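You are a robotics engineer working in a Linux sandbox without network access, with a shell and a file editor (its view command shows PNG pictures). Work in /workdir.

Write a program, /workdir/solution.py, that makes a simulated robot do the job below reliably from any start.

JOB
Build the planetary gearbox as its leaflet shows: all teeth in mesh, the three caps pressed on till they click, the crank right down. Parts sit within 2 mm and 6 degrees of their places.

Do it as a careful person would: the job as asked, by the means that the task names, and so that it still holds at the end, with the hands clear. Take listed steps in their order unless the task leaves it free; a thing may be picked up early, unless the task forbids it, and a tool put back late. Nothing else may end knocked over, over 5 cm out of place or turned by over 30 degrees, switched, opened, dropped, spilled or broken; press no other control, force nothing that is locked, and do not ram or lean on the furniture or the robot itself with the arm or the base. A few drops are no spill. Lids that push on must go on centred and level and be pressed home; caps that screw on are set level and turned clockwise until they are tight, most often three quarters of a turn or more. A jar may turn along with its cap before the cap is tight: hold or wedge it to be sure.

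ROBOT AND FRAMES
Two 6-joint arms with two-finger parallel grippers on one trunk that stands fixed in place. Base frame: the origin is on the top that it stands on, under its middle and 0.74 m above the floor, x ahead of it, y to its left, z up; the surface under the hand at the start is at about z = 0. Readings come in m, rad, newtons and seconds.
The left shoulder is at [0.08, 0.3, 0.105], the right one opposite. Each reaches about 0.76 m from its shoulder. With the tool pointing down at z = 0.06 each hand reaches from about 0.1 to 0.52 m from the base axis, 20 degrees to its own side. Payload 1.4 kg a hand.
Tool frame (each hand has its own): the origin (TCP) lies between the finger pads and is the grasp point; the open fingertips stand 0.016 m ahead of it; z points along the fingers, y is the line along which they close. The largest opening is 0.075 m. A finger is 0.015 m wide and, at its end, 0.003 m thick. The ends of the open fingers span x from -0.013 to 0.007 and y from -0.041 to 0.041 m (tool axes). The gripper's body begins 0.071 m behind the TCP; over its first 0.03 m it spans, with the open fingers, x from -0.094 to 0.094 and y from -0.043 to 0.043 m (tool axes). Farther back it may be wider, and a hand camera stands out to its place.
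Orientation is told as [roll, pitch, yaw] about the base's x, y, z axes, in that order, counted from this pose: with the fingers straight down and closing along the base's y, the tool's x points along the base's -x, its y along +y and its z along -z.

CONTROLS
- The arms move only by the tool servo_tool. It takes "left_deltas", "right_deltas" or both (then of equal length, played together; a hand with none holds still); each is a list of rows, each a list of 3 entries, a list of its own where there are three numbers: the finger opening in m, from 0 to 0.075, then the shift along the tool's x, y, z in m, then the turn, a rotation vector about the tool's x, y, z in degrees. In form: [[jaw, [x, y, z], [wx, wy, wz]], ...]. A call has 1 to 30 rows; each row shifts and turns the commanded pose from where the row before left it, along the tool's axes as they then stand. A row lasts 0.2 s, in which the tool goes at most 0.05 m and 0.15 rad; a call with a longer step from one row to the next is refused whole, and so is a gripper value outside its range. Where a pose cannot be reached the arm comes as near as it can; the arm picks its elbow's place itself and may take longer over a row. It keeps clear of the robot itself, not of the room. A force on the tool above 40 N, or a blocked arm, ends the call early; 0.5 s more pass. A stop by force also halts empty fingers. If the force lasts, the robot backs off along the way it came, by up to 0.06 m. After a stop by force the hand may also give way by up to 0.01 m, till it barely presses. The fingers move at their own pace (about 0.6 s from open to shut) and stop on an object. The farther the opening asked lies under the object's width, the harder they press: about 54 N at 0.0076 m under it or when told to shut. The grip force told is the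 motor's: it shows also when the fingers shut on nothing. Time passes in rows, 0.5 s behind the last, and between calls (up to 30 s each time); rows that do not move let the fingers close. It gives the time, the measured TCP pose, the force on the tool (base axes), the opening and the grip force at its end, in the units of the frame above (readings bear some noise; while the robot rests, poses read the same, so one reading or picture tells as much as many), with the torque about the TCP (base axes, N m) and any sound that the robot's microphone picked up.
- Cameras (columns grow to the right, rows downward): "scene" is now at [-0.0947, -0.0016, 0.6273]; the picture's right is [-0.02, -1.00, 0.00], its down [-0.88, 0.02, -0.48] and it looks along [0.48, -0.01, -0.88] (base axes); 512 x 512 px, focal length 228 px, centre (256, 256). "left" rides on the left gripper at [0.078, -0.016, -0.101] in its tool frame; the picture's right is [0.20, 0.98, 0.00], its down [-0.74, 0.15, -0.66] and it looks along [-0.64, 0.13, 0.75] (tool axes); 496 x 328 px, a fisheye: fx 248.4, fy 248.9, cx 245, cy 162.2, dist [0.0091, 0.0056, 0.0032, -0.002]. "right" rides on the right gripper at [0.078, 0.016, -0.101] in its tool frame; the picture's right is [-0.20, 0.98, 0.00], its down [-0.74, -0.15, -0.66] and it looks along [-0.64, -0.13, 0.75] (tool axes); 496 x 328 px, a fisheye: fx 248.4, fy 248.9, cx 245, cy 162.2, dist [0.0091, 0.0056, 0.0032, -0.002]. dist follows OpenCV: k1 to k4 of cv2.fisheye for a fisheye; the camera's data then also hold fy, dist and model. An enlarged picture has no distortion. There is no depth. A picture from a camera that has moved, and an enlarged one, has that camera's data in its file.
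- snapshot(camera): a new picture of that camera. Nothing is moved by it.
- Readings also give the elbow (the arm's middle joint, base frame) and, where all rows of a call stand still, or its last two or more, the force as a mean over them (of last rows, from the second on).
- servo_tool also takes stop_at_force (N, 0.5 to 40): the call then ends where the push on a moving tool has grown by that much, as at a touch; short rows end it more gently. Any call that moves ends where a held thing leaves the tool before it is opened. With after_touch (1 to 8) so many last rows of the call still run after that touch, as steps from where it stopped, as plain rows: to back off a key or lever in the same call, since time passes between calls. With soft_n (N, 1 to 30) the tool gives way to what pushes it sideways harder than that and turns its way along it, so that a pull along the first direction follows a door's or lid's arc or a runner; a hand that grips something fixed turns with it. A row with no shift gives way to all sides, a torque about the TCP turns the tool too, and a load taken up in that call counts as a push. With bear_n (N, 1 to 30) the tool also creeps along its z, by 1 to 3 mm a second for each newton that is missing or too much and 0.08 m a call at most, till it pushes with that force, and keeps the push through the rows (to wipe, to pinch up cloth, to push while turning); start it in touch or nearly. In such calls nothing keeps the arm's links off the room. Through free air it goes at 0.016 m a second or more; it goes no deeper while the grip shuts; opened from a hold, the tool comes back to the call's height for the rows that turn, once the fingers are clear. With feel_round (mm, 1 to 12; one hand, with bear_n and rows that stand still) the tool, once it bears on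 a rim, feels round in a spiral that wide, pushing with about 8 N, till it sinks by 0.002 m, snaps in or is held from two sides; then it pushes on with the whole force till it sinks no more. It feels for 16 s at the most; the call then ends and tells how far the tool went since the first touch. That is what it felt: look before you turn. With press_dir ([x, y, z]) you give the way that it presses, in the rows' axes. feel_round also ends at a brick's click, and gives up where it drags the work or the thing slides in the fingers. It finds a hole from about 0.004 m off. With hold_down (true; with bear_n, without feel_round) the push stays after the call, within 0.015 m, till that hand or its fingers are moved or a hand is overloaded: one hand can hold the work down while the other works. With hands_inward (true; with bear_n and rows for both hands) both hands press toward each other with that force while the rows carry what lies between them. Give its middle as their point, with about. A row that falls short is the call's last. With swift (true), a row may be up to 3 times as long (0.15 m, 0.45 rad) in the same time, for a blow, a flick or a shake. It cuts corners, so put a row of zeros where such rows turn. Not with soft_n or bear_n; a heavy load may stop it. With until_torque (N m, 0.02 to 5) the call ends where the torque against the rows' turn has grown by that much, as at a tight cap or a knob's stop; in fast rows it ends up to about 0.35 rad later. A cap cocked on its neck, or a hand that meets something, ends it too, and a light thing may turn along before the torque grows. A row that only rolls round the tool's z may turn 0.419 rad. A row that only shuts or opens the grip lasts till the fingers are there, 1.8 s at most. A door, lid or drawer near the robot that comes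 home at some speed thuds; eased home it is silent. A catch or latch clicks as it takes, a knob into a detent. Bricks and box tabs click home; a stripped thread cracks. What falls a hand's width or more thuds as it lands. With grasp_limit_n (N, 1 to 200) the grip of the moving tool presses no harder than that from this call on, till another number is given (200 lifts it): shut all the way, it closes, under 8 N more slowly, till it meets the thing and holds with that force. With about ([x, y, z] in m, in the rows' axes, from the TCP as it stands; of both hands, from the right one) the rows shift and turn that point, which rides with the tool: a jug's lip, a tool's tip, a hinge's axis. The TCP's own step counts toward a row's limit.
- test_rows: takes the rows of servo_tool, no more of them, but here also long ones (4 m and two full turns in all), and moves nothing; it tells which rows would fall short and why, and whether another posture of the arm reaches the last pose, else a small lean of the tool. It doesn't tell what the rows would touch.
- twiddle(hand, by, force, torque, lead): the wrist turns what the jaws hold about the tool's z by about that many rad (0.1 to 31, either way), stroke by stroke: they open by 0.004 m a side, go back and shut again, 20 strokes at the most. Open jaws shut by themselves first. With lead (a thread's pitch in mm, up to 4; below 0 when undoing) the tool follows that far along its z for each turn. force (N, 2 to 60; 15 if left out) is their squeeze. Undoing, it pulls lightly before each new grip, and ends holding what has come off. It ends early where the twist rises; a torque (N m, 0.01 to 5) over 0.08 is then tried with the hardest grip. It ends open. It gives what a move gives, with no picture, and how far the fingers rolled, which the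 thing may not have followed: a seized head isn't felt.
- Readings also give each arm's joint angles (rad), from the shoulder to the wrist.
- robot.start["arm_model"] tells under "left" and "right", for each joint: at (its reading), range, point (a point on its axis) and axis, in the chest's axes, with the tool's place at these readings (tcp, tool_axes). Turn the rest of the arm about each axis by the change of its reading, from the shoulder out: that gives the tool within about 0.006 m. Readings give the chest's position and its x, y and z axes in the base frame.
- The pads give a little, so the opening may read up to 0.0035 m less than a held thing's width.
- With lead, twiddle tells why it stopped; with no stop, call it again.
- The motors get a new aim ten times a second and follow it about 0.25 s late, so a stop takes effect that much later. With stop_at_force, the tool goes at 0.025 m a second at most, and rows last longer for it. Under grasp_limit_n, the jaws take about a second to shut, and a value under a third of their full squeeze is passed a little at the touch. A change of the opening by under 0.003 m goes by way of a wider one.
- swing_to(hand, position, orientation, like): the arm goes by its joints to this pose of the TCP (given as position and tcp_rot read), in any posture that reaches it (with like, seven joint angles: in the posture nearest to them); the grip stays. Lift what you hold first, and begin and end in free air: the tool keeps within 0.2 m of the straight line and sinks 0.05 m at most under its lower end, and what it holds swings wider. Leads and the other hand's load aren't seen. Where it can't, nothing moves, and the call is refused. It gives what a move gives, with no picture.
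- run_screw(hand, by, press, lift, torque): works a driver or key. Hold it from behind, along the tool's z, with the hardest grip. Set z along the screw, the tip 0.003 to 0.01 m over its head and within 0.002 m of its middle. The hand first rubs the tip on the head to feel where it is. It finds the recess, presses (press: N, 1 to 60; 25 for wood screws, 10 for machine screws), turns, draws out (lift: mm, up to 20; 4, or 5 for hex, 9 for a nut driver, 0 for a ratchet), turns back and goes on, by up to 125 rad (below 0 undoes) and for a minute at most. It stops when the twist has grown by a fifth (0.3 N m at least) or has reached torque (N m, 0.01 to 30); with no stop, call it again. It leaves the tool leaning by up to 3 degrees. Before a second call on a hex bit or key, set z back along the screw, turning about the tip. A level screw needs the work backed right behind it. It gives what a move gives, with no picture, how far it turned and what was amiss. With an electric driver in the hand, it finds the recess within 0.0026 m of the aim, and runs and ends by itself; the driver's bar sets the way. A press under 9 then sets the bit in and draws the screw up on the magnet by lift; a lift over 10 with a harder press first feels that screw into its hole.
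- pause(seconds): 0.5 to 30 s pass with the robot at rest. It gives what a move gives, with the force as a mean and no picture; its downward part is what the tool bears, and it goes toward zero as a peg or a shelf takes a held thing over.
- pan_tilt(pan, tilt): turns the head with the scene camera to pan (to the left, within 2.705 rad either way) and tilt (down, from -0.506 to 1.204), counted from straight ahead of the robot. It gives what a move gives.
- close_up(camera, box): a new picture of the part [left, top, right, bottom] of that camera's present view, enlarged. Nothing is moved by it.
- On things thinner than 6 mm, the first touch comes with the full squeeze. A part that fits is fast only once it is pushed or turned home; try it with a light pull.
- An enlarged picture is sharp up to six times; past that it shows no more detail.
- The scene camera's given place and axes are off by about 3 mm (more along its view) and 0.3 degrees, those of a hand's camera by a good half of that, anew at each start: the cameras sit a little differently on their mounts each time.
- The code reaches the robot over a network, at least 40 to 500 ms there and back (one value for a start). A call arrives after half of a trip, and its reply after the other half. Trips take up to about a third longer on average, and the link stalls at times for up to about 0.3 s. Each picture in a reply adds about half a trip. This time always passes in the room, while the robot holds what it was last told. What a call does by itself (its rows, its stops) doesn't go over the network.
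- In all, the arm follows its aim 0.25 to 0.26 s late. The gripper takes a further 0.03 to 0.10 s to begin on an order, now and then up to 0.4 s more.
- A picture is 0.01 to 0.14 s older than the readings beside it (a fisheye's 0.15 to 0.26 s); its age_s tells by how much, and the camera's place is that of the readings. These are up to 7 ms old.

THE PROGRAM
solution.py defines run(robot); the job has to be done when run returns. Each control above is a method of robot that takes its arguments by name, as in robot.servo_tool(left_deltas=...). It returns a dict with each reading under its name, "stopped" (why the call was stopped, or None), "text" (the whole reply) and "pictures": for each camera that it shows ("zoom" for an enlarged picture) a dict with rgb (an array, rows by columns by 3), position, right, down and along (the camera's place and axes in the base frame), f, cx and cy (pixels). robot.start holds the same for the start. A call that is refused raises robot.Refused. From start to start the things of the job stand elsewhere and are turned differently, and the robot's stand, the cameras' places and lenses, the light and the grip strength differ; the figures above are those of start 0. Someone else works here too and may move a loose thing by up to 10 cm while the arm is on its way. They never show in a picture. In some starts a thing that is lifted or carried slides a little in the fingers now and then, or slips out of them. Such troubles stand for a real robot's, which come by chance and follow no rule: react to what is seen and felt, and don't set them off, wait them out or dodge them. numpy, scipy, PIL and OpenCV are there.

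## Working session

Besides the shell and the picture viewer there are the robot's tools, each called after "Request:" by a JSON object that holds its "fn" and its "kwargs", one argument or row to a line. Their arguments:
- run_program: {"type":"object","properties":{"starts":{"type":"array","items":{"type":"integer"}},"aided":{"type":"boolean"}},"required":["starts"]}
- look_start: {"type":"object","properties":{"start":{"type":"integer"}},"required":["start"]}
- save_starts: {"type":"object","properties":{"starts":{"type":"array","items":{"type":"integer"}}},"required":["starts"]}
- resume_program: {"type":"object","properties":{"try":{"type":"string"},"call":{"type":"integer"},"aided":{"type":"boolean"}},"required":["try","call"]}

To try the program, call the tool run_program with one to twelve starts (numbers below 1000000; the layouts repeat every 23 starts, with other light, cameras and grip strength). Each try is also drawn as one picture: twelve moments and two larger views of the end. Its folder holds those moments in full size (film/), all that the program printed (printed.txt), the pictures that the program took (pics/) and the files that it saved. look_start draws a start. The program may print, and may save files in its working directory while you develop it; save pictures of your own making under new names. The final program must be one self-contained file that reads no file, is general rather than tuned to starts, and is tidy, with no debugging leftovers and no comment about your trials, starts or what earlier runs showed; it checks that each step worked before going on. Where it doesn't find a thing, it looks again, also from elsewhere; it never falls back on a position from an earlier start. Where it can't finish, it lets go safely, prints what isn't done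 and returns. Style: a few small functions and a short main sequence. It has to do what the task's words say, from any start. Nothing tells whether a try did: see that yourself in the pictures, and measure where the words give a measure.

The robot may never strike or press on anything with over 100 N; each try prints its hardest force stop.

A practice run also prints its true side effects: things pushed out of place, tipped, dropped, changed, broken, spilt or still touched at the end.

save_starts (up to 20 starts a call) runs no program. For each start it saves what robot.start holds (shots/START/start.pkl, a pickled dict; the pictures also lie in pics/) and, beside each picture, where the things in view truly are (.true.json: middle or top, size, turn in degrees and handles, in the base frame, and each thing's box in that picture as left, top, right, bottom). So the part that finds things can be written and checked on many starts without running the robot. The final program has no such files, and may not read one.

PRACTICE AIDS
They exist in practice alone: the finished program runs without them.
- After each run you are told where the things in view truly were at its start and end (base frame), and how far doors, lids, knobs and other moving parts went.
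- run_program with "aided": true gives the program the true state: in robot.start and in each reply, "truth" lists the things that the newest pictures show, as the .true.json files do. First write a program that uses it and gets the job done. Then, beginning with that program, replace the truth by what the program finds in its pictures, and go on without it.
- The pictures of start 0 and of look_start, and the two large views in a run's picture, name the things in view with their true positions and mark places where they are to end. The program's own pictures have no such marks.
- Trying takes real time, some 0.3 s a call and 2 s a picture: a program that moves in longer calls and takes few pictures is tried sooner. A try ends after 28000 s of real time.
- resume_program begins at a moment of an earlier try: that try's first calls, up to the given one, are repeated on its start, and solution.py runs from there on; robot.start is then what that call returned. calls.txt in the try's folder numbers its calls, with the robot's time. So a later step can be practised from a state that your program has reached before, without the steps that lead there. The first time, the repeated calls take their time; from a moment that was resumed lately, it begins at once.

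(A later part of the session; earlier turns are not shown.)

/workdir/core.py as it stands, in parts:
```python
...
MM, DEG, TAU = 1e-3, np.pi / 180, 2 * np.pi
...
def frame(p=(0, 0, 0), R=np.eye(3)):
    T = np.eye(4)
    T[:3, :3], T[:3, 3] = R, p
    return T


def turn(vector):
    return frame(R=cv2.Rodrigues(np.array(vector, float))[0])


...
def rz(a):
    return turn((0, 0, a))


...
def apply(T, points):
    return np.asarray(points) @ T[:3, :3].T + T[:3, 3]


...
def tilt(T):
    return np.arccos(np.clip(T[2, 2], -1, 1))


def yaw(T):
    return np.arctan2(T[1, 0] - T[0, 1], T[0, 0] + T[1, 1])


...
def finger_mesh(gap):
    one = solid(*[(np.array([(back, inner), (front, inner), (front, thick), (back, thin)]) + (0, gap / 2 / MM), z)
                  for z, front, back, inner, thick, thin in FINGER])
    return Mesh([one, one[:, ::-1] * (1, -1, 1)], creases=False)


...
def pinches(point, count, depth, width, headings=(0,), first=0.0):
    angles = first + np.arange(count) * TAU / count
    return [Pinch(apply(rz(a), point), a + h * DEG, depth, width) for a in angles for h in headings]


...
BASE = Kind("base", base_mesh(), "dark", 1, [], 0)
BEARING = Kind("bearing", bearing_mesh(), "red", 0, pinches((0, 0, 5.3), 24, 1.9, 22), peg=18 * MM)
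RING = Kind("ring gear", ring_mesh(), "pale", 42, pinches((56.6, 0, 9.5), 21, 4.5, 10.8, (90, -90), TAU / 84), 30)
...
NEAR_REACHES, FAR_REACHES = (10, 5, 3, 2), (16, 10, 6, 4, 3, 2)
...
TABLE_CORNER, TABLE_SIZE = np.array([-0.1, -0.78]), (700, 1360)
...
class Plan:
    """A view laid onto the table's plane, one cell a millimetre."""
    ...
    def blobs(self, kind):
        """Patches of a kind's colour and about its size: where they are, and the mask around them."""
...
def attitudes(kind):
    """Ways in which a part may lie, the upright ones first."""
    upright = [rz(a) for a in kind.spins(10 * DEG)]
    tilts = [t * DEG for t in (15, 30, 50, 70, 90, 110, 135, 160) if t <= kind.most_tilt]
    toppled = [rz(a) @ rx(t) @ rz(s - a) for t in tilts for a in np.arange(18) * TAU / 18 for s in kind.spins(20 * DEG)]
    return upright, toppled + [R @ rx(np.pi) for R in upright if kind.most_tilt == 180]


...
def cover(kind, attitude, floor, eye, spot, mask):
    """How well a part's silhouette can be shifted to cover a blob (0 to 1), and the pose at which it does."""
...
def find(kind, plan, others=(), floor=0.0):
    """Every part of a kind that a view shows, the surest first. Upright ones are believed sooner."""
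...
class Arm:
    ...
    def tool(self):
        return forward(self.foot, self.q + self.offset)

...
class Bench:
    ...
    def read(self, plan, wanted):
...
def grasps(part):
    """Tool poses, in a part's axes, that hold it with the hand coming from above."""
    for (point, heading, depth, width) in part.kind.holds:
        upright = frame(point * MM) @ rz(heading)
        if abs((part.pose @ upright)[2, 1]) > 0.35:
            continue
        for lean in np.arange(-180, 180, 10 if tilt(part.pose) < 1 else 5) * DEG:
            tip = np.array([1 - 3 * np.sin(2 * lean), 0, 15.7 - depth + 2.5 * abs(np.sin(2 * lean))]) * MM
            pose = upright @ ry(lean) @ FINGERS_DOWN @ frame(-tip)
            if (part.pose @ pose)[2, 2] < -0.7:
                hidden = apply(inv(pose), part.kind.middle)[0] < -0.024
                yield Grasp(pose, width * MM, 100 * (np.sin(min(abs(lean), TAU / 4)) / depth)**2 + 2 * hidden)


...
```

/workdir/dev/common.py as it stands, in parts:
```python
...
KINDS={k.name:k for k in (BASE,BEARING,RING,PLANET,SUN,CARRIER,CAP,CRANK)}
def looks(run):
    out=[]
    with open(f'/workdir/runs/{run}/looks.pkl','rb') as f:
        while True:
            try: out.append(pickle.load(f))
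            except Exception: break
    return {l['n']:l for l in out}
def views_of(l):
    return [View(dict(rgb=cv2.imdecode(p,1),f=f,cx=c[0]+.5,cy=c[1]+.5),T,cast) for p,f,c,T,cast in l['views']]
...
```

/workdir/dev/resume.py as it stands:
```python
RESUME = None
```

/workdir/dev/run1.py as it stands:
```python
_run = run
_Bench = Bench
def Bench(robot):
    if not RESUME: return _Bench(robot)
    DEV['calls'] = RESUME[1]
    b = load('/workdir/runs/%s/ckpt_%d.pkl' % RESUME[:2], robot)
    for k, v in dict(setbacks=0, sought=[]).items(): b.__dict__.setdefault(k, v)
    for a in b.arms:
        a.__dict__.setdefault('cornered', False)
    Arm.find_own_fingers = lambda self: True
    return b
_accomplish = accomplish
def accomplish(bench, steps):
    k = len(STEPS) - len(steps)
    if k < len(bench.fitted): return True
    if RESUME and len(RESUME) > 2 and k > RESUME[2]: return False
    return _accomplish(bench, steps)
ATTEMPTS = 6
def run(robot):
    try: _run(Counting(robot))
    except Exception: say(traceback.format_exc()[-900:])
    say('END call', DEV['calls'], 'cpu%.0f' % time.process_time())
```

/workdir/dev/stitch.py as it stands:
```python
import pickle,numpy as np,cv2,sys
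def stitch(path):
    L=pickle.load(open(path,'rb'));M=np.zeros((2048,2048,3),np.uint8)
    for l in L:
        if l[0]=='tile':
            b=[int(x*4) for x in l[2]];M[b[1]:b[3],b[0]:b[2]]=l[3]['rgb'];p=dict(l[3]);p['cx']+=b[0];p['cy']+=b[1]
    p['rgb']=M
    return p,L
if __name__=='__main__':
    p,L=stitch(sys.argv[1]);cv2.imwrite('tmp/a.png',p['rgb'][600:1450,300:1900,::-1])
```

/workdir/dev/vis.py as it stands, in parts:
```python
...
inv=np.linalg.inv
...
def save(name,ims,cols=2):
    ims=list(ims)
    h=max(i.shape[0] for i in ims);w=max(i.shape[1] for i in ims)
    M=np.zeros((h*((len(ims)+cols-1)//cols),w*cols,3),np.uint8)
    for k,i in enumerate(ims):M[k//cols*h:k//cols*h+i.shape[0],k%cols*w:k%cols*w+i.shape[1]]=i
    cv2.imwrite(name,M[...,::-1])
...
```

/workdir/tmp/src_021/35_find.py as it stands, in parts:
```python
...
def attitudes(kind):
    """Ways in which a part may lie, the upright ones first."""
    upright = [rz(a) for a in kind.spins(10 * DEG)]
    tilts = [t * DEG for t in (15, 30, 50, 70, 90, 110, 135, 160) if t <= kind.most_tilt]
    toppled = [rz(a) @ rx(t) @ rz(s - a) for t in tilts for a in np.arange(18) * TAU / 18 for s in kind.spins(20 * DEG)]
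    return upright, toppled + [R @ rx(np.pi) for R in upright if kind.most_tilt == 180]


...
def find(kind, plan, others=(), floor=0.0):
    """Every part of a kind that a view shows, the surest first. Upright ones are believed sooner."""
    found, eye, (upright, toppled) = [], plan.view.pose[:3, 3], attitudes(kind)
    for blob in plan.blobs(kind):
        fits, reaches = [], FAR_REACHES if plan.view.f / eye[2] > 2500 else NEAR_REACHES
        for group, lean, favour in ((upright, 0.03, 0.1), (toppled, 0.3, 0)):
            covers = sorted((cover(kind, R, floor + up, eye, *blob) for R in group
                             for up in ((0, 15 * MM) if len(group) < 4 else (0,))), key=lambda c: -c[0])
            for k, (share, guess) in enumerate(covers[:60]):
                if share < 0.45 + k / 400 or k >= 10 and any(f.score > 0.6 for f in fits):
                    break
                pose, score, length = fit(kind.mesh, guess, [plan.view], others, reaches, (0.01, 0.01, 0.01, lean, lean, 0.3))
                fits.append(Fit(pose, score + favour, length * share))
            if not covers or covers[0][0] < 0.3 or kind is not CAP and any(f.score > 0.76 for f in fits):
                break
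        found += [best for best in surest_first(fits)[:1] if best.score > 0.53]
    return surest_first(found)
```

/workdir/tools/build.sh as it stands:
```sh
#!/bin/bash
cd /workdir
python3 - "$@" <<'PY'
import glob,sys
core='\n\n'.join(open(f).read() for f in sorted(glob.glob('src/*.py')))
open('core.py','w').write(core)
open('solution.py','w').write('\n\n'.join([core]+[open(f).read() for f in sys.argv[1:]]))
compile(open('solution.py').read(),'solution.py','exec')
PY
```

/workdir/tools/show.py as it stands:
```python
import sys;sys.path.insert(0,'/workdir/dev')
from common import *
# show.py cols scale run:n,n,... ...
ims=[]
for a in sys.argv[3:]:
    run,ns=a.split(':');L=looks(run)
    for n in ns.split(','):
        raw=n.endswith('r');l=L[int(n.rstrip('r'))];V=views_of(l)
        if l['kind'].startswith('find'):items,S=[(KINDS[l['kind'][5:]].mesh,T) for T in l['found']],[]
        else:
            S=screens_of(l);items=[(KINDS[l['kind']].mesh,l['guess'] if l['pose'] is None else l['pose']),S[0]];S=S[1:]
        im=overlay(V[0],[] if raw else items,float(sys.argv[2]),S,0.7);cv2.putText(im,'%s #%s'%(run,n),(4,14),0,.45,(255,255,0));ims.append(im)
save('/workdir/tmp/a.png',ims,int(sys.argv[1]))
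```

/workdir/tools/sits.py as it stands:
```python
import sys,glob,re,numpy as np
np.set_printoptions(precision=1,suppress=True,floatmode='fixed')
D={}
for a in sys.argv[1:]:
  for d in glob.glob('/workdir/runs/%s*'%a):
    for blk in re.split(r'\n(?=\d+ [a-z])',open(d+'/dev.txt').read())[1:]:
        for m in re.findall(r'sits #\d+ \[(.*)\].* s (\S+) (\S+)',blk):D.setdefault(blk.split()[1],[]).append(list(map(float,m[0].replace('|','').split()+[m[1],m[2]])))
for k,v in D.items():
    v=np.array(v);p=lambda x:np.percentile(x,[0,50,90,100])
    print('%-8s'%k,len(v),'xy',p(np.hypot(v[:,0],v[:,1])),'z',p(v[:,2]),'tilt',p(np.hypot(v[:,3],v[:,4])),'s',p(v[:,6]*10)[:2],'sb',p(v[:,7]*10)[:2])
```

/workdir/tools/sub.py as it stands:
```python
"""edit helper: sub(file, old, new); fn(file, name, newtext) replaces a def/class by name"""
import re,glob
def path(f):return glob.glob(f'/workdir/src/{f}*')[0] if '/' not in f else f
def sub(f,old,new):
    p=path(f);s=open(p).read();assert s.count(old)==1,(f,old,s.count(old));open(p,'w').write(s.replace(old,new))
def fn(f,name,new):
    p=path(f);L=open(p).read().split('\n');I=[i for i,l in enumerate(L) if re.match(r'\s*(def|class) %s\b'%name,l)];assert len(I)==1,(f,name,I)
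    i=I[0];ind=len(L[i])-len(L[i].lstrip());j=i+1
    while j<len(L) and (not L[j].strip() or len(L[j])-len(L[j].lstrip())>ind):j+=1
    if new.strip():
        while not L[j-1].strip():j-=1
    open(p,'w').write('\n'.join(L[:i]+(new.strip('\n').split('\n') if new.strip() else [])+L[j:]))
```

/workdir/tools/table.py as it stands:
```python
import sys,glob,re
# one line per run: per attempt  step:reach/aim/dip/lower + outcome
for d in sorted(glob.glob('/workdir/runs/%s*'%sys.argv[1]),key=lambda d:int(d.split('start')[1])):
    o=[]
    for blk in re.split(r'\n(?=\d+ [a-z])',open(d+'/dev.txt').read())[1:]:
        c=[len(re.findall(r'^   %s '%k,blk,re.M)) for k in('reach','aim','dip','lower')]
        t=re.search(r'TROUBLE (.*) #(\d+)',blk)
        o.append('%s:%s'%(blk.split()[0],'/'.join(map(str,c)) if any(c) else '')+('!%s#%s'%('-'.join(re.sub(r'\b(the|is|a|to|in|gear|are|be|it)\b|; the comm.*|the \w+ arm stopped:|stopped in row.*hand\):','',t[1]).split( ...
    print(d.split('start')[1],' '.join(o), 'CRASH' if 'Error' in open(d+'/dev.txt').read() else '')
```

```bash
cd /workdir && python tools/show.py 4 0.8 023_start11:15,16,17,18,17r,18r,27,28 && for r in runs/023_start* runs/021_start*; do echo $r $(awk '/^0 bearing/{f=1} /^1 ring/{exit} f&&/dip|lower|sits/{printf "%s%s,%s,%s  ", substr($1,1,1),$3,$4,$5}' $r/dev.txt | cut -c1-330); done
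```

```text
runs/023_start0 d[-0.2,-0.1,-2.6 s[-0.5,0.0,-0.5
runs/023_start1 d[-0.2,-0.2,-2.6 s[-0.2,-0.2,-0.5
runs/023_start10 d[-0.5,-0.2,-0.8 d[-0.1,-0.2,-2.8 s[-0.3,-0.2,-0.6
runs/023_start11 d[-0.0,0.4,-0.8 d[-0.2,0.1,-0.9 d[-0.5,0.0,-0.7 d[-0.6,0.2,-0.7 d[1.5,-0.1,-0.4 d[0.0,0.3,-0.7 d[-0.4,0.5,-0.6 d[-0.7,0.4,-0.4 d[-0.5,0.3,-0.9 d[-0.2,0.2,-0.9 d[0.3,-0.2,-1.1 d[0.1,0.3,-0.8 d[1.4,-0.7,-0.1 d[1.9,-1.2,0.0 d[-0.9,0.2,-0.8 d[-0.4,0.6,-0.7 d[-0.2,-0.1,-0.8 d[0.6,-0.1,-0.5 d[0.4,-0.6,-1.1 d[0.3,0.1
runs/023_start2 d[-0.3,0.2,-2.4 s[-0.6,0.3,-0.4
runs/023_start26 d[-0.2,-0.1,-2.7 s[-0.1,-0.1,-0.4
runs/023_start27 d[-0.1,-0.0,-2.9 s[-0.2,0.2,-0.5
runs/023_start28 d[-0.1,-0.1,-0.9 d[0.1,0.1,-2.2 s[-0.1,-0.2,-0.7
runs/023_start31 d[0.2,0.0,-2.1 s[0.1,0.1,-0.6
runs/023_start52 d[-0.1,0.0,-2.6 s[-0.2,0.1,-0.5
runs/023_start7 d[-0.3,0.2,-2.1 s[-0.3,0.4,-0.8
runs/023_start9 d[-0.3,0.1,-2.1 s[0.0,-0.1,-0.4
runs/021_start0 d[-0.2,0.0,-2.0 s[-0.3,0.0,-0.5
runs/021_start1 d[-0.1,-0.1,-1.9 l[0.2,0.0,0.5 s[0.2,-0.0,-0.9
runs/021_start10 d[-0.2,0.2,-1.6 l[-0.2,0.2,0.8 s[-0.4,0.2,-0.4
runs/021_start11 d[-0.0,-0.2,-1.4 l[-0.0,-0.3,1.4 l[0.1,-0.1,1.3 l[0.2,-0.1,1.3 s[-0.1,0.0,-0.5
runs/021_start2 d[-0.3,0.3,-2.0 l[-0.3,-0.6,0.6 s[-0.5,-0.0,-0.6
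runs/021_start29 d[-0.2,0.0,-2.4 s[-0.4,0.0,-0.8
runs/021_start3 d[-0.2,-0.1,-2.8 s[-0.3,-0.1,-0.5
runs/021_start4 d[-0.0,0.0,-2.9 s[0.0,0.1,-0.6
runs/021_start5 d[-0.5,-0.5,-2.1 s[-0.4,-0.4,-0.5
runs/021_start7 d[-0.8,0.0,-0.9 d[0.0,-0.1,-3.1 s[-0.0,0.0,-0.8
runs/021_start8 d[-1.1,0.0,-0.5 d[-0.3,-0.2,-2.8 s[-0.3,0.2,-0.4
runs/021_start9 d[-0.6,-0.1,-1.5 l[-0.5,-0.1,1.2 l[-0.3,-0.0,1.2 l[-0.5,-0.1,1.3 s[-0.2,-0.2,-1.0
```

View /workdir/tmp/a.png

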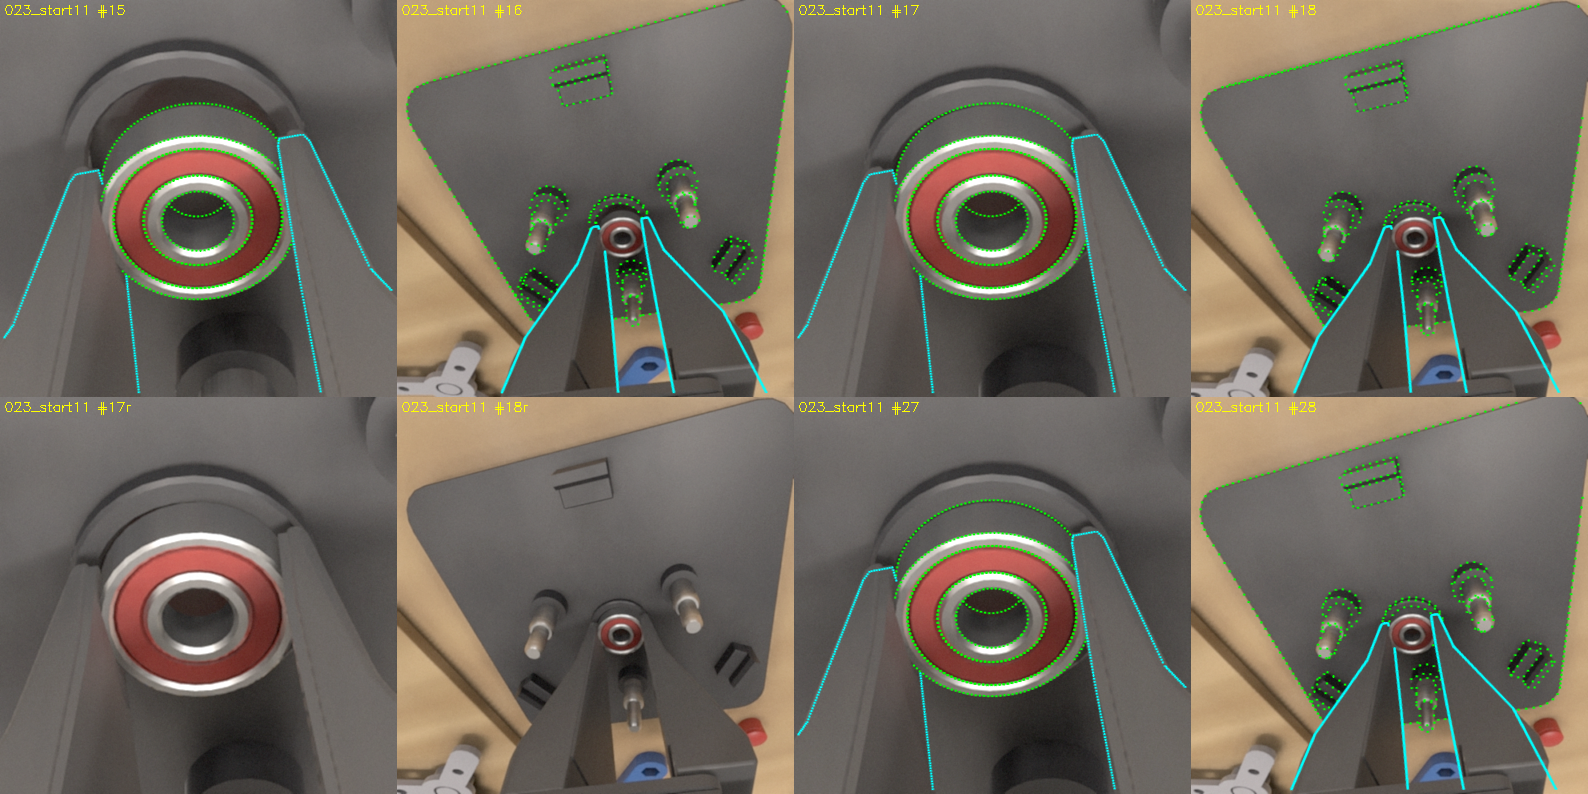

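```bash
cd /workdir && cat > dev/t15.py <<'E'
import sys,glob;sys.path.insert(0,'/workdir/dev')
from common import *
np.set_printoptions(precision=1,suppress=True,linewidth=200)
for r in sorted(glob.glob('/workdir/runs/02[13]_start*')):
    run=r.split('/')[-1];L=looks(run)
    ls=[l for n,l in sorted(L.items()) if l['step']==0 and l['kind']=='bearing' and l['pose'] is not None]
    out=[]
    for a,b in zip(ls,ls[1:]):
        if a['gap']>0.03 and b['gap']<0.023:
            # tip height above the bearing's bottom, before and after gripping
            f=lambda l:apply(inv(l['pose'])@l['tool'],(0.001,0,0.0157))*1e3
            out.append((f(a),f(b)))
    dips=[x.split()[4] for x in open(r+'/dev.txt').read().split('1 ring')[0].splitlines() if x.strip().startswith(('dip','lower'))][-3:]
    print(run,*[str(o[0])+str(o[1]) for o in out],dips)
E
python dev/t15.py
```

```text
021_start0 [ 0.4 -0.5  3.5][0.1 0.  2.5] ['-2.0']
021_start1 [ 0.3 -0.3  3.3][-0.   0.   3.2] ['-1.9', '0.5']
021_start10 [-0.6 -0.2  3.2][-0.7 -0.2  3.2] ['-1.6', '0.8']
021_start11 [0.5 0.2 3.3][0.3 0.1 3.3] ['1.4', '1.3', '1.3']
021_start2 [0.1 0.1 3.1][-0.1  0.1  2.7] ['-2.0', '0.6']
021_start29 [-0.3  0.2  3. ][-0.3  0.4  2.9] ['-2.4']
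021_start3 [1.1 0.  3.8][0.9 0.3 3.6] ['-2.8']
021_start4 [-0.1 -0.4  3.6][ 0.1 -0.1  3.7] ['-2.9']
021_start5 [ 0.6 -0.3  3.3][0.3 0.4 3.1] ['-2.1']
021_start7 [0.4 0.2 3.3][-0.1  0.   2.9] [0.1 0.5 3.7][-0.2  0.2  3.5] ['-0.9', '-3.1']
021_start8 [-0.3 -0.1  3.5][-0.3  0.3  3. ] ['-0.5', '-2.8']
021_start9 [-1.9 -0.7  5.4][-2.1 -0.2  6.5] ['1.2', '1.2', '1.3']
023_start0 [0.3 0.5 3.6][ 0.5 -0.   3.1] ['-2.6']
023_start1 [ 0.9 -0.6  3.1][0.3 0.2 3.5] ['-2.6']
023_start10 [-0.3  1.   3.5][0.1 0.2 3.6] ['-0.8', '-2.8']
023_start11 [-0.4  0.2  2.5][-0.3  0.5  2.3] [-0.1 -0.7  2.6][ 0.4 -0.4  2.7] ['-0.1', '-0.5', '-0.5']
023_start2 [-0.4 -0.   3.2][-0.2  0.2  3.1] ['-2.4']
023_start26 [-0.6  0.2  4.4][-0.3 -0.2  4.6] ['-2.7']
023_start27 [ 0.4 -0.6  3.7][ 0.4 -0.3  3.7] ['-2.9']
023_start28 [-0.2 -0.3  3. ][-0.3 -0.3  3.2] ['-0.9', '-2.2']
023_start31 [-0.3  0.2  2.5][-0.2  0.2  2.8] ['-2.1']
023_start52 [-0.6 -0.6  3.4][ 0.1 -0.   3.4] ['-2.6']
023_start7 [-0.2  0.6  2.8][-0.4  0.6  2.8] ['-2.1']
023_start9 [-2.   0.5  6.2][-1.9  0.6  6. ] ['-2.1']
```

```bash
cd /workdir && python tools/show.py 3 1.1 023_start11:3,4,15 023_start27:3,4,7 && cat dev/common.py
```

```text
import sys;sys.path[:0]=['/workdir','/workdir/dev']
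from core import *
import pickle,json,time,glob
from stitch import stitch
from vis import save
np.set_printoptions(precision=2,suppress=True,linewidth=200)
NAMES={'gearbox base':'base','red-sealed bearing':'bearing','ring gear':'ring','planet gear':'planet','sun gear':'sun','three-armed carrier':'carrier','post cap':'cap','crank':'crank'}
def truth(start):
    out=[]
    for t in json.load(open(f'/workdir/shots/{start%23}/pics/000_scene.true.json'))['things']:
        if t['name'] in NAMES:
            k=NAMES[t['name']];T=frame([*t['centre'][:2],max(0,t['foot_top_z'][0])])@rz(t['yaw']*DEG)
            if k=='crank':T=T@frame((-.022,0,0))
            if k=='carrier':T=T@frame((0,-.013,0))
            out.append((k,T,t['tilt']))
    return out
def overlay(view,items,scale=1.5,others=(),gamma=1):
    im=cv2.resize((255*(view.rgb/255)**gamma).astype(np.uint8),None,fx=scale,fy=scale,interpolation=cv2.INTER_CUBIC)
    for k,(m,T) in enumerate(items):
        P,n,_=m.outline(T,view,[x for j,x in enumerate(items) if j!=k]+list(others))
        for u in (view.project(T,P)+0.5)*scale-0.5:
            cv2.circle(im,tuple(int(x) for x in np.round(u*16)),9,[(0,255,0),(0,255,255),(255,0,255)][k%3],-1,cv2.LINE_AA,4)
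    return im
def read_tool(reply, side):
    R = Rotation.from_euler("xyz", reply[side + "_tcp_rot"]).as_matrix()
    return frame(reply[side + "_position"], R) @ FINGERS_DOWN

KINDS={k.name:k for k in (BASE,BEARING,RING,PLANET,SUN,CARRIER,CAP,CRANK)}
def looks(run):
    out=[]
    with open(f'/workdir/runs/{run}/looks.pkl','rb') as f:
        while True:
            try: out.append(pickle.load(f))
            except Exception: break
    return {l['n']:l for l in out}
def views_of(l):
    return [View(dict(rgb=cv2.imdecode(p,1),f=f,cx=c[0]+.5,cy=c[1]+.5),T,cast) for p,f,c,T,cast in l['views']]
def screens_of(l):
    return [(finger_mesh(l['gap']),l['tool'])]+[(KINDS[n].mesh,T) for n,T in l['others'] if norm(T[:3,3]-l['guess'][:3,3])<.2]
def pic(path):
    d=json.load(open(path.replace('.png','.json')));d['rgb']=cv2.imread(path)[...,::-1].copy()
    return d
def moves(run):
    out=[]
    with open(f'/workdir/runs/{run}/moves.pkl','rb') as f:
        while True:
            try: out.append(pickle.load(f))
            except Exception: break
    return out
def ints(v):return ' '.join('%4d'%round(x) for x in v)
def panoramas(run):
    """stitched scene views of a run, in order"""
    out=[];last=-9
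    for f in sorted(glob.glob(f'/workdir/runs/{run}/pics/*_zoom.json'),key=lambda f:int(f.split('/')[-1].split('_')[0])):
        d=json.load(open(f));n=int(f.split('/')[-1].split('_')[0])
        if d['position'][2]<0.55:continue
        if not out or any((t['cx'],t['cy'])==(d['cx'],d['cy']) for t in out[-1]):out.append([])
        last=n;out[-1].append(pic(f.replace('.json','.png')))
    V=[]
    for tiles in out:
        rgb=np.zeros((2048,2048,3),np.uint8)
        for t in tiles:
            i,j=(int(round((1024-t[k])/512))*512 for k in('cx','cy'));rgb[j:j+512,i:i+512]=t['rgb'];w=dict(t,rgb=rgb,cx=t['cx']+i,cy=t['cy']+j)
        V.append(View(w,camera_pose(w),colour_cast(rgb)))
    return V
class Fake:
    def __init__(s,start):s.start=pickle.load(open(f'/workdir/shots/{start%23}/start.pkl','rb'))
    def test_rows(s,**k):return dict(text='')
def checkpoint(run,call=None):
    import core
    fs=sorted(glob.glob(f'/workdir/runs/{run}/ckpt_*.pkl'),key=lambda f:int(f.split('_')[-1][:-4]))
    u=pickle.Unpickler(open(fs[-1] if call is None else f'/workdir/runs/{run}/ckpt_{call}.pkl','rb'))
    u.persistent_load=lambda s:None if s=='r' else KINDS[s[1:]] if s[0]=='k' else getattr(core,s[1:])
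    b=u.load();b.__dict__.setdefault('sought',[]);return b
```

View /workdir/tmp/a.png

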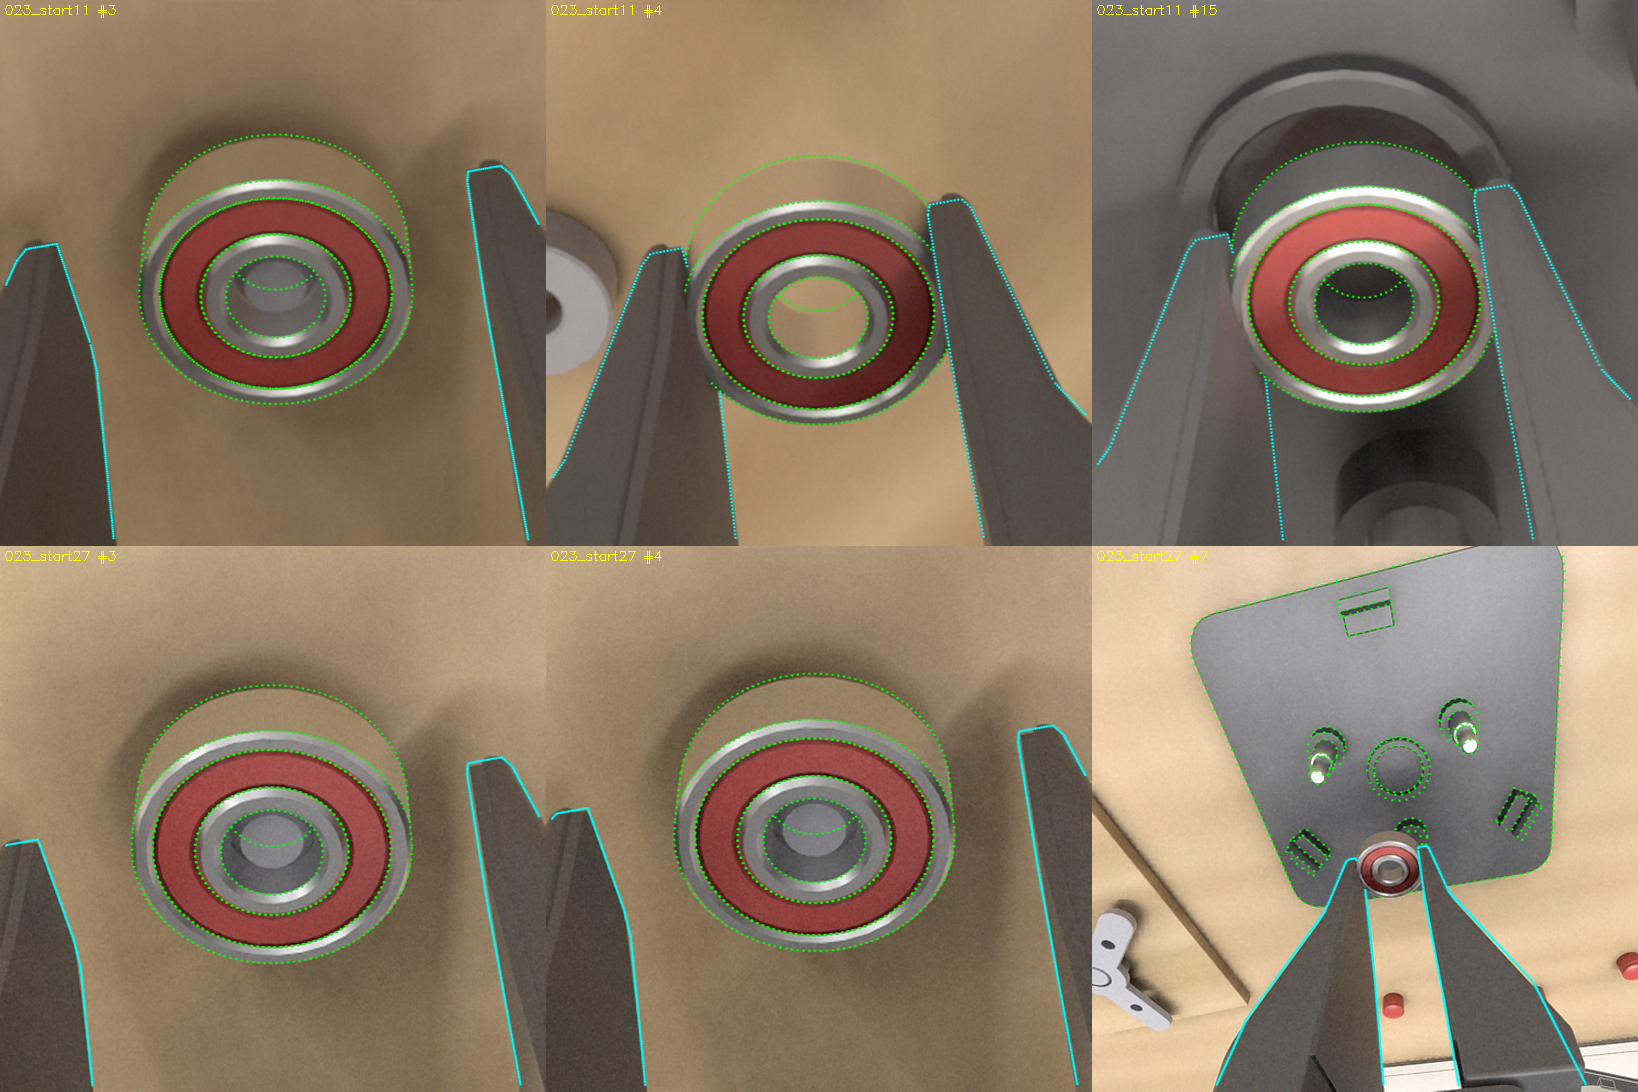

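```bash
cd /workdir && python - <<'E'
import sys;sys.path.insert(0,'tools')
from sub import *
sub('25','pinches((0, 0, 5.3), 24, 1.9, 22)','pinches((0, 0, 6.2), 24, 1.9, 22)')
sub('70','15.7 - depth + 2.5 * abs(np.sin(2 * lean))','15.7 - depth + min(2.5, depth) * abs(np.sin(2 * lean))')
E
awk '/^1 ring/{f=1} /^2 planet/{exit} f' runs/023_start10/dev.txt | cut -c1-200; python tools/table.py 023; python tools/sits.py 023; cat dev/t7.py
```

```text
1 ring gear call 83 t133 cpu17
   find #23 ring gear []
   find #24 ring gear []
TROUBLE the ring gear is gone #24 call 90 spot<go_to
  survey call 101 ['base 230 46 t0', 'ring 355 240 t0', 'plan 164 198 t0', 'plan 229 291 t0', 'plan 363 343 t0', 'sun  253 -348 t109', 'carr 343 -205 t0', 'cap 367 25 t0', 'cap 389 106 t0', 'cap 464 2
1 ring gear call 101 t162 cpu29
   find #25 ring gear []
   find #26 ring gear []
TROUBLE the ring gear is gone #26 call 105 spot<go_to
  survey call 116 ['base 230 46 t0', 'ring 355 240 t0', 'plan 164 198 t0', 'plan 229 291 t0', 'plan 363 343 t0', 'sun  253 -348 t109', 'carr 343 -205 t0', 'cap 367 25 t0', 'cap 389 106 t0', 'cap 464 2
1 ring gear call 116 t190 cpu41
   find #27 ring gear []
   find #28 ring gear ['343.3 234.9 -6.7 t6 s0.79']
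  take left 343.3 234.9 -6.7 tilt 6 lean 0 off 0.0 0.0 0.0 0.0 0.0 0.0 bias -0.5 2.5 -6.8 -0.3 -0.8 2.1
   reach #29 [5.2 6.2 -14.2 | 0.6 -0.3 -0.0] F 1.3 -0.1 -0.1 g22.7 s 0.71 0.84
   reach #30 [0.1 0.8 -14.4 | -0.1 -0.1 0.0] F -1.2 0.3 0.6 g22.7 s 0.69 0.84
   reach #31 [0.6 0.8 0.0 | -0.2 0.1 -0.1] F -0.2 0.2 0.4 g22.7 s 0.70 0.84
   aim #36 [1.1 0.9 7.7 | 0.4 0.1 -0.1] F -0.3 0.2 0.2 g10.6 s 0.67 0.74
   aim #38 [-0.3 0.7 3.1 | 0.1 0.3 0.0] F 0.0 -0.6 -0.5 g10.6 s 0.67 0.71
   dip #40 [-0.7 0.2 -3.6 | -0.8 0.7 0.0] F 0.0 0.6 -0.1 g10.6 s 0.66 0.72
   lower #42 [-0.1 0.3 -0.2 | -0.2 0.1 -0.0] F 1.6 -0.7 1.1 g10.6 s 0.66 0.68
   sits #44 [-0.2 0.3 -0.2 | -0.1 0.1 0.0] F 0.9 -0.3 -0.3 g74.6 s 0.69 0.70
0 0:4/5/1/0 1:2/3/1/1 2:2/5/3/0 3:2/6/3/0 4:2/4/3/0 5:2/4/1/1 6:2/4/2/1 7:4/3/1/1 8:4/2/1/1 9:4/4/1/1 10:4/2/1/1 
1 0:2/7/1/0 1:3/2/1/1 2:2/5/2/1 3:2/5/2/1 4:2/5/2/1 5:3/3/1/1 6:5/5/3/3 7:2/5/1/1 8:5/2/1/1 9:4/6/1/1 10:3/4/1/1 
2 0:2/3/1/0 1:3/3/1/1 2:2/5/2/1 3:2/6/2/1 4:2/6/2/1 5:2/3/1/1 6:2/5/2/1 7:3/5/1/1 8:2/3/1/1 9:6/4/1/1 10:2/2/1/1 
7 0:3/4/1/0 1:2/3/1/1 2:2/5/2/1 3:2/5/2/1 4:3/5/2/1 5:2/0/0/0!right-arm-stopped:-held-#108 5:2/3/1/1 6:2/6/2/1 7:2/6/1/1 8:2/4/1/1 9:2/3/1/1 10:2/3/1/1 
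9 0:3/3/1/0 1:4/2/1/1 2:2/4/4/0 3:2/4/2/1 4:3/7/2/1 5:3/3/1/1 6:3/8/2/2 7:2/3/1/1 8:3/3/1/1 9:4/3/1/1 10:3/0/0/0!right-arm-stopped:-held-#217 10:4/8/6/1 
10 0:2/5/2/0 1:!ring-gone#24 1:!ring-gone#26 1:3/2/1/1 2:3/5/2/1 3:2/8/4/1 4:4/5/3/1 5:4/0/0/0 5:4/2/1/1 6:4/6/3/1 7:3/3/2/1 8:3/4/1/1 9:3/3/1/1 10:3/7/4/1 
11 0:2/30/14/0!bearing-does-not-go#100 0:0/23/14/0!bearing-does-not-go#179 0: 0:2/40/14/0!bearing-does-not-go#304 0:0/48/14/0!bearing-does-not-go#445 0: 
26 0:2/4/1/0 1:3/3/1/1 2:3/5/2/1 3:2/5/2/1 4:3/5/2/1 5:3/0/0/0 5:2/3/1/1 6:3/5/2/1 7:2/3/1/1 8:4/7/1/1 9:4/3/1/1 10:3/3/1/1 
27 0:3/3/1/0 1:2/3/1/1 2:2/5/2/1 3:3/5/2/1 4:3/5/2/1 5:4/0/0/0 5:6/0/0/0 5:2/3/1/1 6:5/5/2/1 7:3/3/1/1 8:2/3/1/1 9:2/3/1/1 10:4/3/1/1 
28 0:2/3/2/0 1:2/2/1/1 2:2/5/2/1 3:2/5/2/1 4:2/5/2/1 5:2/3/1/1 6:5/5/2/1 7:2/3/1/1 8:3/4/1/1 9:2/4/1/1 10:3/3/1/1 
31 0:2/3/1/0 1:2/3/1/1 2:2/5/2/1 3:2/5/2/1 4:2/5/2/1 5:2/3/1/1 6:2/4/2/2 7:2/3/1/1 8:5/3/1/1 9:6/3/1/1 10:3/2/1/1 
52 0:2/3/1/0 1:3/4/1/3 2:2/5/2/1 3:2/6/2/1 4:2/5/2/1 5:5/0/0/0 5:2/3/1/2 6:4/5/2/1 7:3/5/1/1 8:3/3/1/1 9:4/3/1/1 10:2/14/5/3 
bearing  11 xy [0.1 0.3 0.5 0.7] z [-0.8 -0.5 -0.4 -0.4] tilt [0.1 0.2 0.4 0.5] s [6.6 7.1] sb [7.2 8.0]
ring     11 xy [0.1 0.4 0.7 1.0] z [-0.4 -0.3 -0.2 -0.1] tilt [0.1 0.1 0.2 0.2] s [6.9 7.5] sb [6.2 7.2]
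planet   33 xy [0.0 0.3 0.6 0.6] z [-0.4 -0.1  0.1  0.3] tilt [0.0 0.1 0.1 0.3] s [6.3 7.4] sb [5.9 7.3]
sun      11 xy [0.2 0.7 0.8 1.0] z [-0.3  0.1  0.5  0.7] tilt [0.0 0.3 0.4 0.6] s [6.5 7.8] sb [6.9 7.9]
carrier  11 xy [0.1 0.3 0.4 0.5] z [-0.2 -0.1  0.2  0.4] tilt [0.2 0.3 0.5 0.5] s [7.7 8.3] sb [7.2 8.4]
cap      33 xy [0.1 0.3 1.1 1.7] z [-1.0  0.3  1.0  1.9] tilt [0.0 0.2 0.8 1.2] s [7.0 8.5] sb [5.1 7.9]
crank    11 xy [0.2 0.7 1.5 1.6] z [0.3 0.8 1.0 1.5] tilt [2.2 3.8 4.1 4.6] s [6.1 7.9] sb [7.6 8.7]
from common import *
for a in sys.argv[1:]:
    run,ns=a.split(':');L=looks(run)
    for n in map(int,ns.split(',')):
        l=L[n];t0=time.time();print(run,n,[(f.pose[:3,3].round(3),int(tilt(f.pose)/DEG),round(float(f.score),2)) for f in find(KINDS[l['kind'][5:]],Plan(views_of(l)[0]),(),l['floor'])],'%.1fs'%(time.time()-t0))
```

```bash
cd /workdir && cat > dev/t16.py <<'E'
from common import *
ims=[]
for a in sys.argv[1:]:
    run,ns=a.split(':');L=looks(run)
    for n in map(int,ns.split(',')):
        l=L[n];V=views_of(l)[0];P=Plan(V);k=KINDS[l['kind'][5:]]
        ims.append(V.rgb.astype(np.uint8))
        m=np.dstack([P.masks[k.colour]&P.seen]*3)*200+P.seen[...,None]*50
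        c=((V.pose[:2,3]-TABLE_CORNER)/MM).astype(int)
        m=np.pad(m,((300,300),(300,300),(0,0)))[c[0]+52:c[0]+548,c[1]+52:c[1]+548][::-1,::-1]
        ims.append(cv2.resize(m.astype(np.uint8),V.rgb.shape[:2]))
        up,top=attitudes(k)
        for b in P.blobs(k):
            print(n,b[0],'cast',V.cast,['%.2f'%max(cover(k,R,l['floor']+u,V.pose[:3,3],*b)[0] for R in up) for u in (-.015,0,.015)])
save('/workdir/tmp/a.png',[cv2.resize(i,(330,330)) for i in ims],4)
E
python dev/t16.py 023_start10:23,24,27,28
```

```text
23 [0.24 0.21] cast [-0.01  0.  ] ['0.09', '0.08', '0.08']
23 [0.26 0.3 ] cast [-0.01  0.  ] ['0.09', '0.08', '0.08']
23 [0.35 0.23] cast [-0.01  0.  ] ['0.61', '0.56', '0.36']
23 [0.35 0.34] cast [-0.01  0.  ] ['0.09', '0.08', '0.08']
23 [0.45 0.23] cast [-0.01  0.  ] ['0.27', '0.26', '0.23']
23 [0.52 0.28] cast [-0.01  0.  ] ['0.20', '0.18', '0.17']
23 [0.54 0.18] cast [-0.01  0.  ] ['0.24', '0.22', '0.21']
24 [0.26 0.3 ] cast [-0.01  0.  ] ['0.10', '0.09', '0.08']
24 [0.35 0.23] cast [-0.01  0.  ] ['0.61', '0.56', '0.37']
24 [0.35 0.34] cast [-0.01  0.  ] ['0.09', '0.08', '0.08']
24 [0.45 0.2 ] cast [-0.01  0.  ] ['0.32', '0.35', '0.34']
24 [0.52 0.5 ] cast [-0.01  0.  ] ['0.46', '0.47', '0.48']
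24 [0.54 0.25] cast [-0.01  0.  ] ['0.30', '0.27', '0.25']
24 [0.54 0.18] cast [-0.01  0.  ] ['0.38', '0.34', '0.30']
27 [0.35 0.23] cast [-0.01  0.  ] ['0.59', '0.58', '0.40']
27 [0.35 0.34] cast [-0.01  0.  ] ['0.09', '0.08', '0.08']
27 [0.45 0.25] cast [-0.01  0.  ] ['0.21', '0.20', '0.19']
27 [0.54 0.19] cast [-0.01  0.  ] ['0.13', '0.12', '0.11']
28 [0.24 0.21] cast [-0.01  0.  ] ['0.09', '0.09', '0.08']
28 [0.34 0.34] cast [-0.01  0.  ] ['0.09', '0.08', '0.08']
28 [0.35 0.23] cast [-0.01  0.  ] ['0.59', '0.58', '0.41']
28 [0.45 0.21] cast [-0.01  0.  ] ['0.32', '0.32', '0.30']
28 [0.5  0.59] cast [-0.01  0.  ] ['0.28', '0.27', '0.26']
28 [0.51 0.51] cast [-0.01  0.  ] ['0.48', '0.46', '0.42']
28 [0.53 0.26] cast [-0.01  0.  ] ['0.28', '0.26', '0.24']
28 [0.55 0.18] cast [-0.01  0.  ] ['0.33', '0.32', '0.29']
```

View /workdir/tmp/a.png

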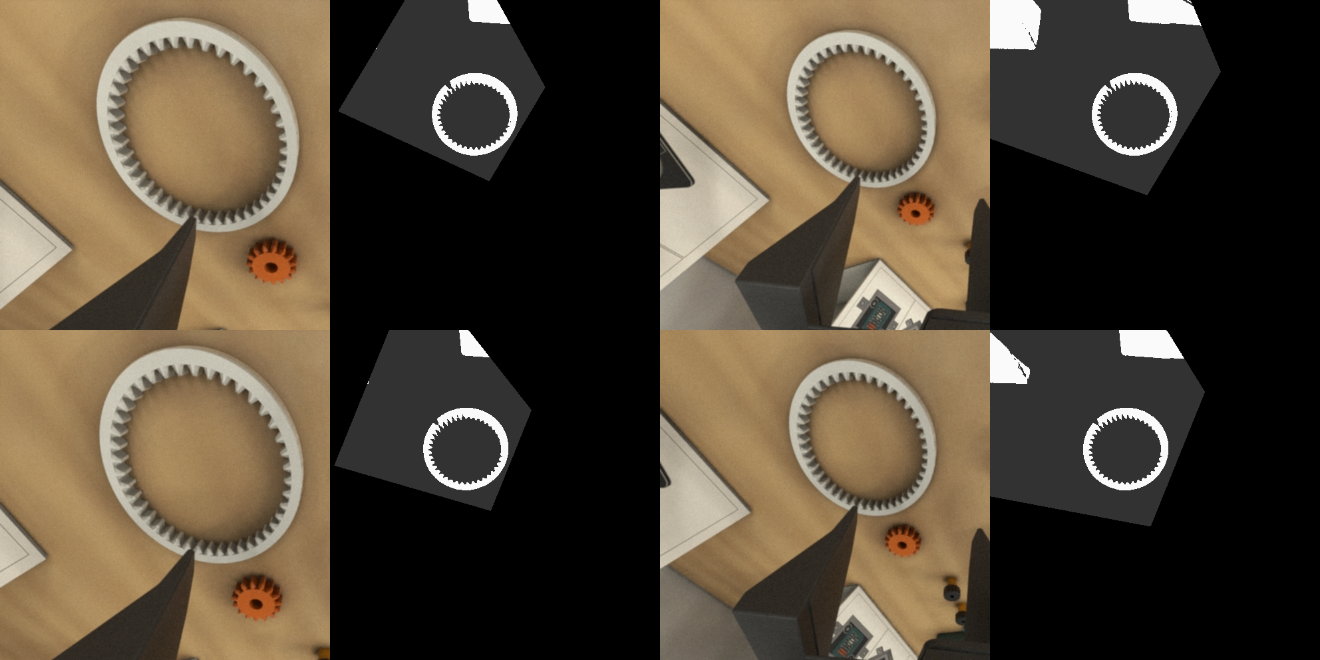

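```bash
cd /workdir && tools/build.sh dev/log.py dev/resume.py dev/run1.py && cat > dev/t17.py <<'E'
from common import *
import core,collections
from multiprocessing import Pool
cv2.setNumThreads(1)
def job(run):
    L=looks(run);out=[];rng=np.random.default_rng(len(run)+int(run.split('t')[-1]));seen=set()
    for n,l in L.items():
        if not l['kind'].startswith('find') or not l['found'] or l['step'] in (3,4,8,9) or n+1 not in L or 'tool' not in L[n+1]:continue
        k=KINDS[l['kind'][5:]]
        if len(sys.argv)>1 and k.name[:4] not in sys.argv[1:]:continue
        V=views_of(l)[0];P0=V.pose;nx=L[n+1];mount=inv(nx['tool'])@views_of(nx)[0].pose
        T=min(l['found'],key=lambda T:norm(T[:3,3]-nx['guess'][:3,3]))
        if tilt(T)<8*DEG:
            flat=frame((*T[:2,3],l['floor']))@rz(yaw(T));P0=flat@inv(T)@P0;T=flat
        for rep in range(2):
            a=rng.random()*TAU;tool=P0@inv(mount);c=frame(tool[:3,3])
            D=frame(rng.normal(0,5e-3,3))@c@turn(7*DEG*np.array([np.cos(a),np.sin(a),0]))@inv(c)
            V.pose=D@P0;t0=time.process_time()
            F=find(k,Plan(V),[(finger_mesh(.075),D@tool)],l['floor'])
            ok=any(norm(apply(f.pose,k.middle)-apply(D@T,k.middle))<4e-3 and tilt(inv(f.pose)@D@T)<3*DEG for f in F)
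            near=any(norm(apply(f.pose,k.middle)-apply(D@T,k.middle))<0.04 for f in F)
            out.append((k.name,ok,near,time.process_time()-t0,run,n))
    return out
runs=[r.split('/')[-1] for r in sorted(glob.glob('/workdir/runs/02[13]_start*'))]
R=sum(Pool(2).map(job,runs),[])
for k in KINDS:
    r=[x for x in R if x[0]==k]
    if r:print(k,len(r),'ok',sum(x[1] for x in r),'wrong',sum(x[2] and not x[1] for x in r),'t%.1f'%np.mean([x[3] for x in r]),[(x[4][1:3]+x[4][9:],x[5],'w'*x[2]) for x in r if not x[1]][:8])
E
time OMP_NUM_THREADS=1 OPENBLAS_NUM_THREADS=1 python dev/t17.py
```

```text
bearing 52 ok 46 wrong 6 t0.4 [('210', 1, 'w'), ('219', 1, 'w'), ('219', 1, 'w'), ('230', 1, 'w'), ('2326', 2, 'w'), ('239', 1, 'w')]
ring gear 48 ok 27 wrong 1 t0.5 [('210', 18, ''), ('210', 18, ''), ('211', 21, ''), ('2111', 23, ''), ('212', 25, ''), ('2129', 19, 'w'), ('213', 20, ''), ('213', 20, '')]
planet gear 46 ok 46 wrong 0 t0.4 []
sun gear 64 ok 62 wrong 0 t0.8 [('210', 119, ''), ('2327', 111, '')]
carrier 42 ok 41 wrong 0 t0.8 [('230', 127, '')]
cap 42 ok 42 wrong 0 t0.7 []
crank 52 ok 46 wrong 5 t1.3 [('212', 249, 'w'), ('212', 265, 'w'), ('212', 265, 'w'), ('217', 239, ''), ('230', 207, 'w'), ('2331', 202, 'w')]
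real	2m13.123s
user	4m4.155s
sys	0m4.185s
```

```bash
cd /workdir && cp src/35_find.py tmp/35_find.bak && export OMP_NUM_THREADS=1 OPENBLAS_NUM_THREADS=1 && python - <<'E'
import sys;sys.path.insert(0,'tools')
from sub import *
sub('35','FAR_REACHES if plan.view.f / eye[2] > 2500 else','FAR_REACHES if plan.view.f / eye[2] > 2500 or kind is RING else')
E
tools/build.sh; python dev/t17.py ring
python - <<'E'
import sys;sys.path.insert(0,'tools')
from sub import *
sub('35','(upright, 0.03, 0.1)','(upright, 0.03 if eye[2] > 0.45 else 0.1, 0.1)')
E
tools/build.sh; python dev/t17.py ring bear cran
python - <<'E'
import sys;sys.path.insert(0,'tools')
from sub import *
sub('35','(15, 30, 50, 70,','(7, 17, 30, 50, 70,')
E
tools/build.sh; python dev/t17.py ring
```

```text
ring gear 48 ok 43 wrong 0 t0.5 [('213', 20, ''), ('214', 17, ''), ('218', 30, ''), ('231', 27, ''), ('2326', 20, '')]
bearing 52 ok 48 wrong 4 t0.4 [('219', 1, 'w'), ('219', 1, 'w'), ('2326', 2, 'w'), ('2326', 2, 'w')]
ring gear 48 ok 43 wrong 0 t0.4 [('210', 18, ''), ('211', 21, ''), ('2111', 23, ''), ('214', 17, ''), ('215', 27, '')]
crank 52 ok 43 wrong 9 t1.2 [('212', 249, 'w'), ('212', 249, 'w'), ('212', 265, 'w'), ('212', 265, 'w'), ('218', 219, 'w'), ('218', 219, 'w'), ('230', 207, 'w'), ('2331', 202, 'w')]
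ring gear 48 ok 45 wrong 0 t0.5 [('2111', 23, ''), ('218', 30, ''), ('231', 27, '')]
```

```bash
cd /workdir && cp tmp/35_find.bak src/35_find.py && export OMP_NUM_THREADS=1 OPENBLAS_NUM_THREADS=1 && python - <<'E'
import sys;sys.path.insert(0,'tools')
from sub import *
sub('35','''    for blob in plan.blobs(kind):
        fits, reaches = [], FAR_REACHES if plan.view.f / eye[2] > 2500 else NEAR_REACHES
''','''    scale = plan.view.f / eye[2]
    reaches = (30, 22, *FAR_REACHES) if kind is RING else FAR_REACHES if scale > 2500 else NEAR_REACHES
    for blob in plan.blobs(kind):
        fits = []
''')
s=open('dev/t17.py').read()
s=s.replace("near=any(norm(apply(f.pose,k.middle)-apply(D@T,k.middle))<0.04 for f in F)","near=['%.0f/%.0f'%(1e3*norm(apply(f.pose,k.middle)-apply(D@T,k.middle)),tilt(inv(f.pose)@D@T)/DEG) for f in F if norm(apply(f.pose,k.middle)-apply(D@T,k.middle))<0.04]").replace("sum(x[2] and","sum(bool(x[2]) and").replace("'w'*x[2]","*x[2]")
open('dev/t17.py','w').write(s)
E
tools/build.sh; python dev/t17.py ring bear cran
```

```text
bearing 52 ok 46 wrong 6 t0.4 [('210', 1, '2/5'), ('219', 1, '0/5'), ('219', 1, '2/10'), ('230', 1, '2/5'), ('2326', 2, '2/5'), ('239', 1, '2/5')]
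ring gear 48 ok 41 wrong 0 t0.7 [('210', 18), ('210', 18), ('2111', 23), ('215', 27), ('2326', 20), ('2327', 18), ('2328', 19)]
crank 52 ok 44 wrong 8 t1.4 [('212', 249, '1/4'), ('212', 265, '0/5'), ('212', 265, '1/5'), ('218', 219, '3/7'), ('218', 219, '3/5'), ('230', 207, '8/2'), ('2331', 202, '2/5'), ('239', 218, '2/4')]
```

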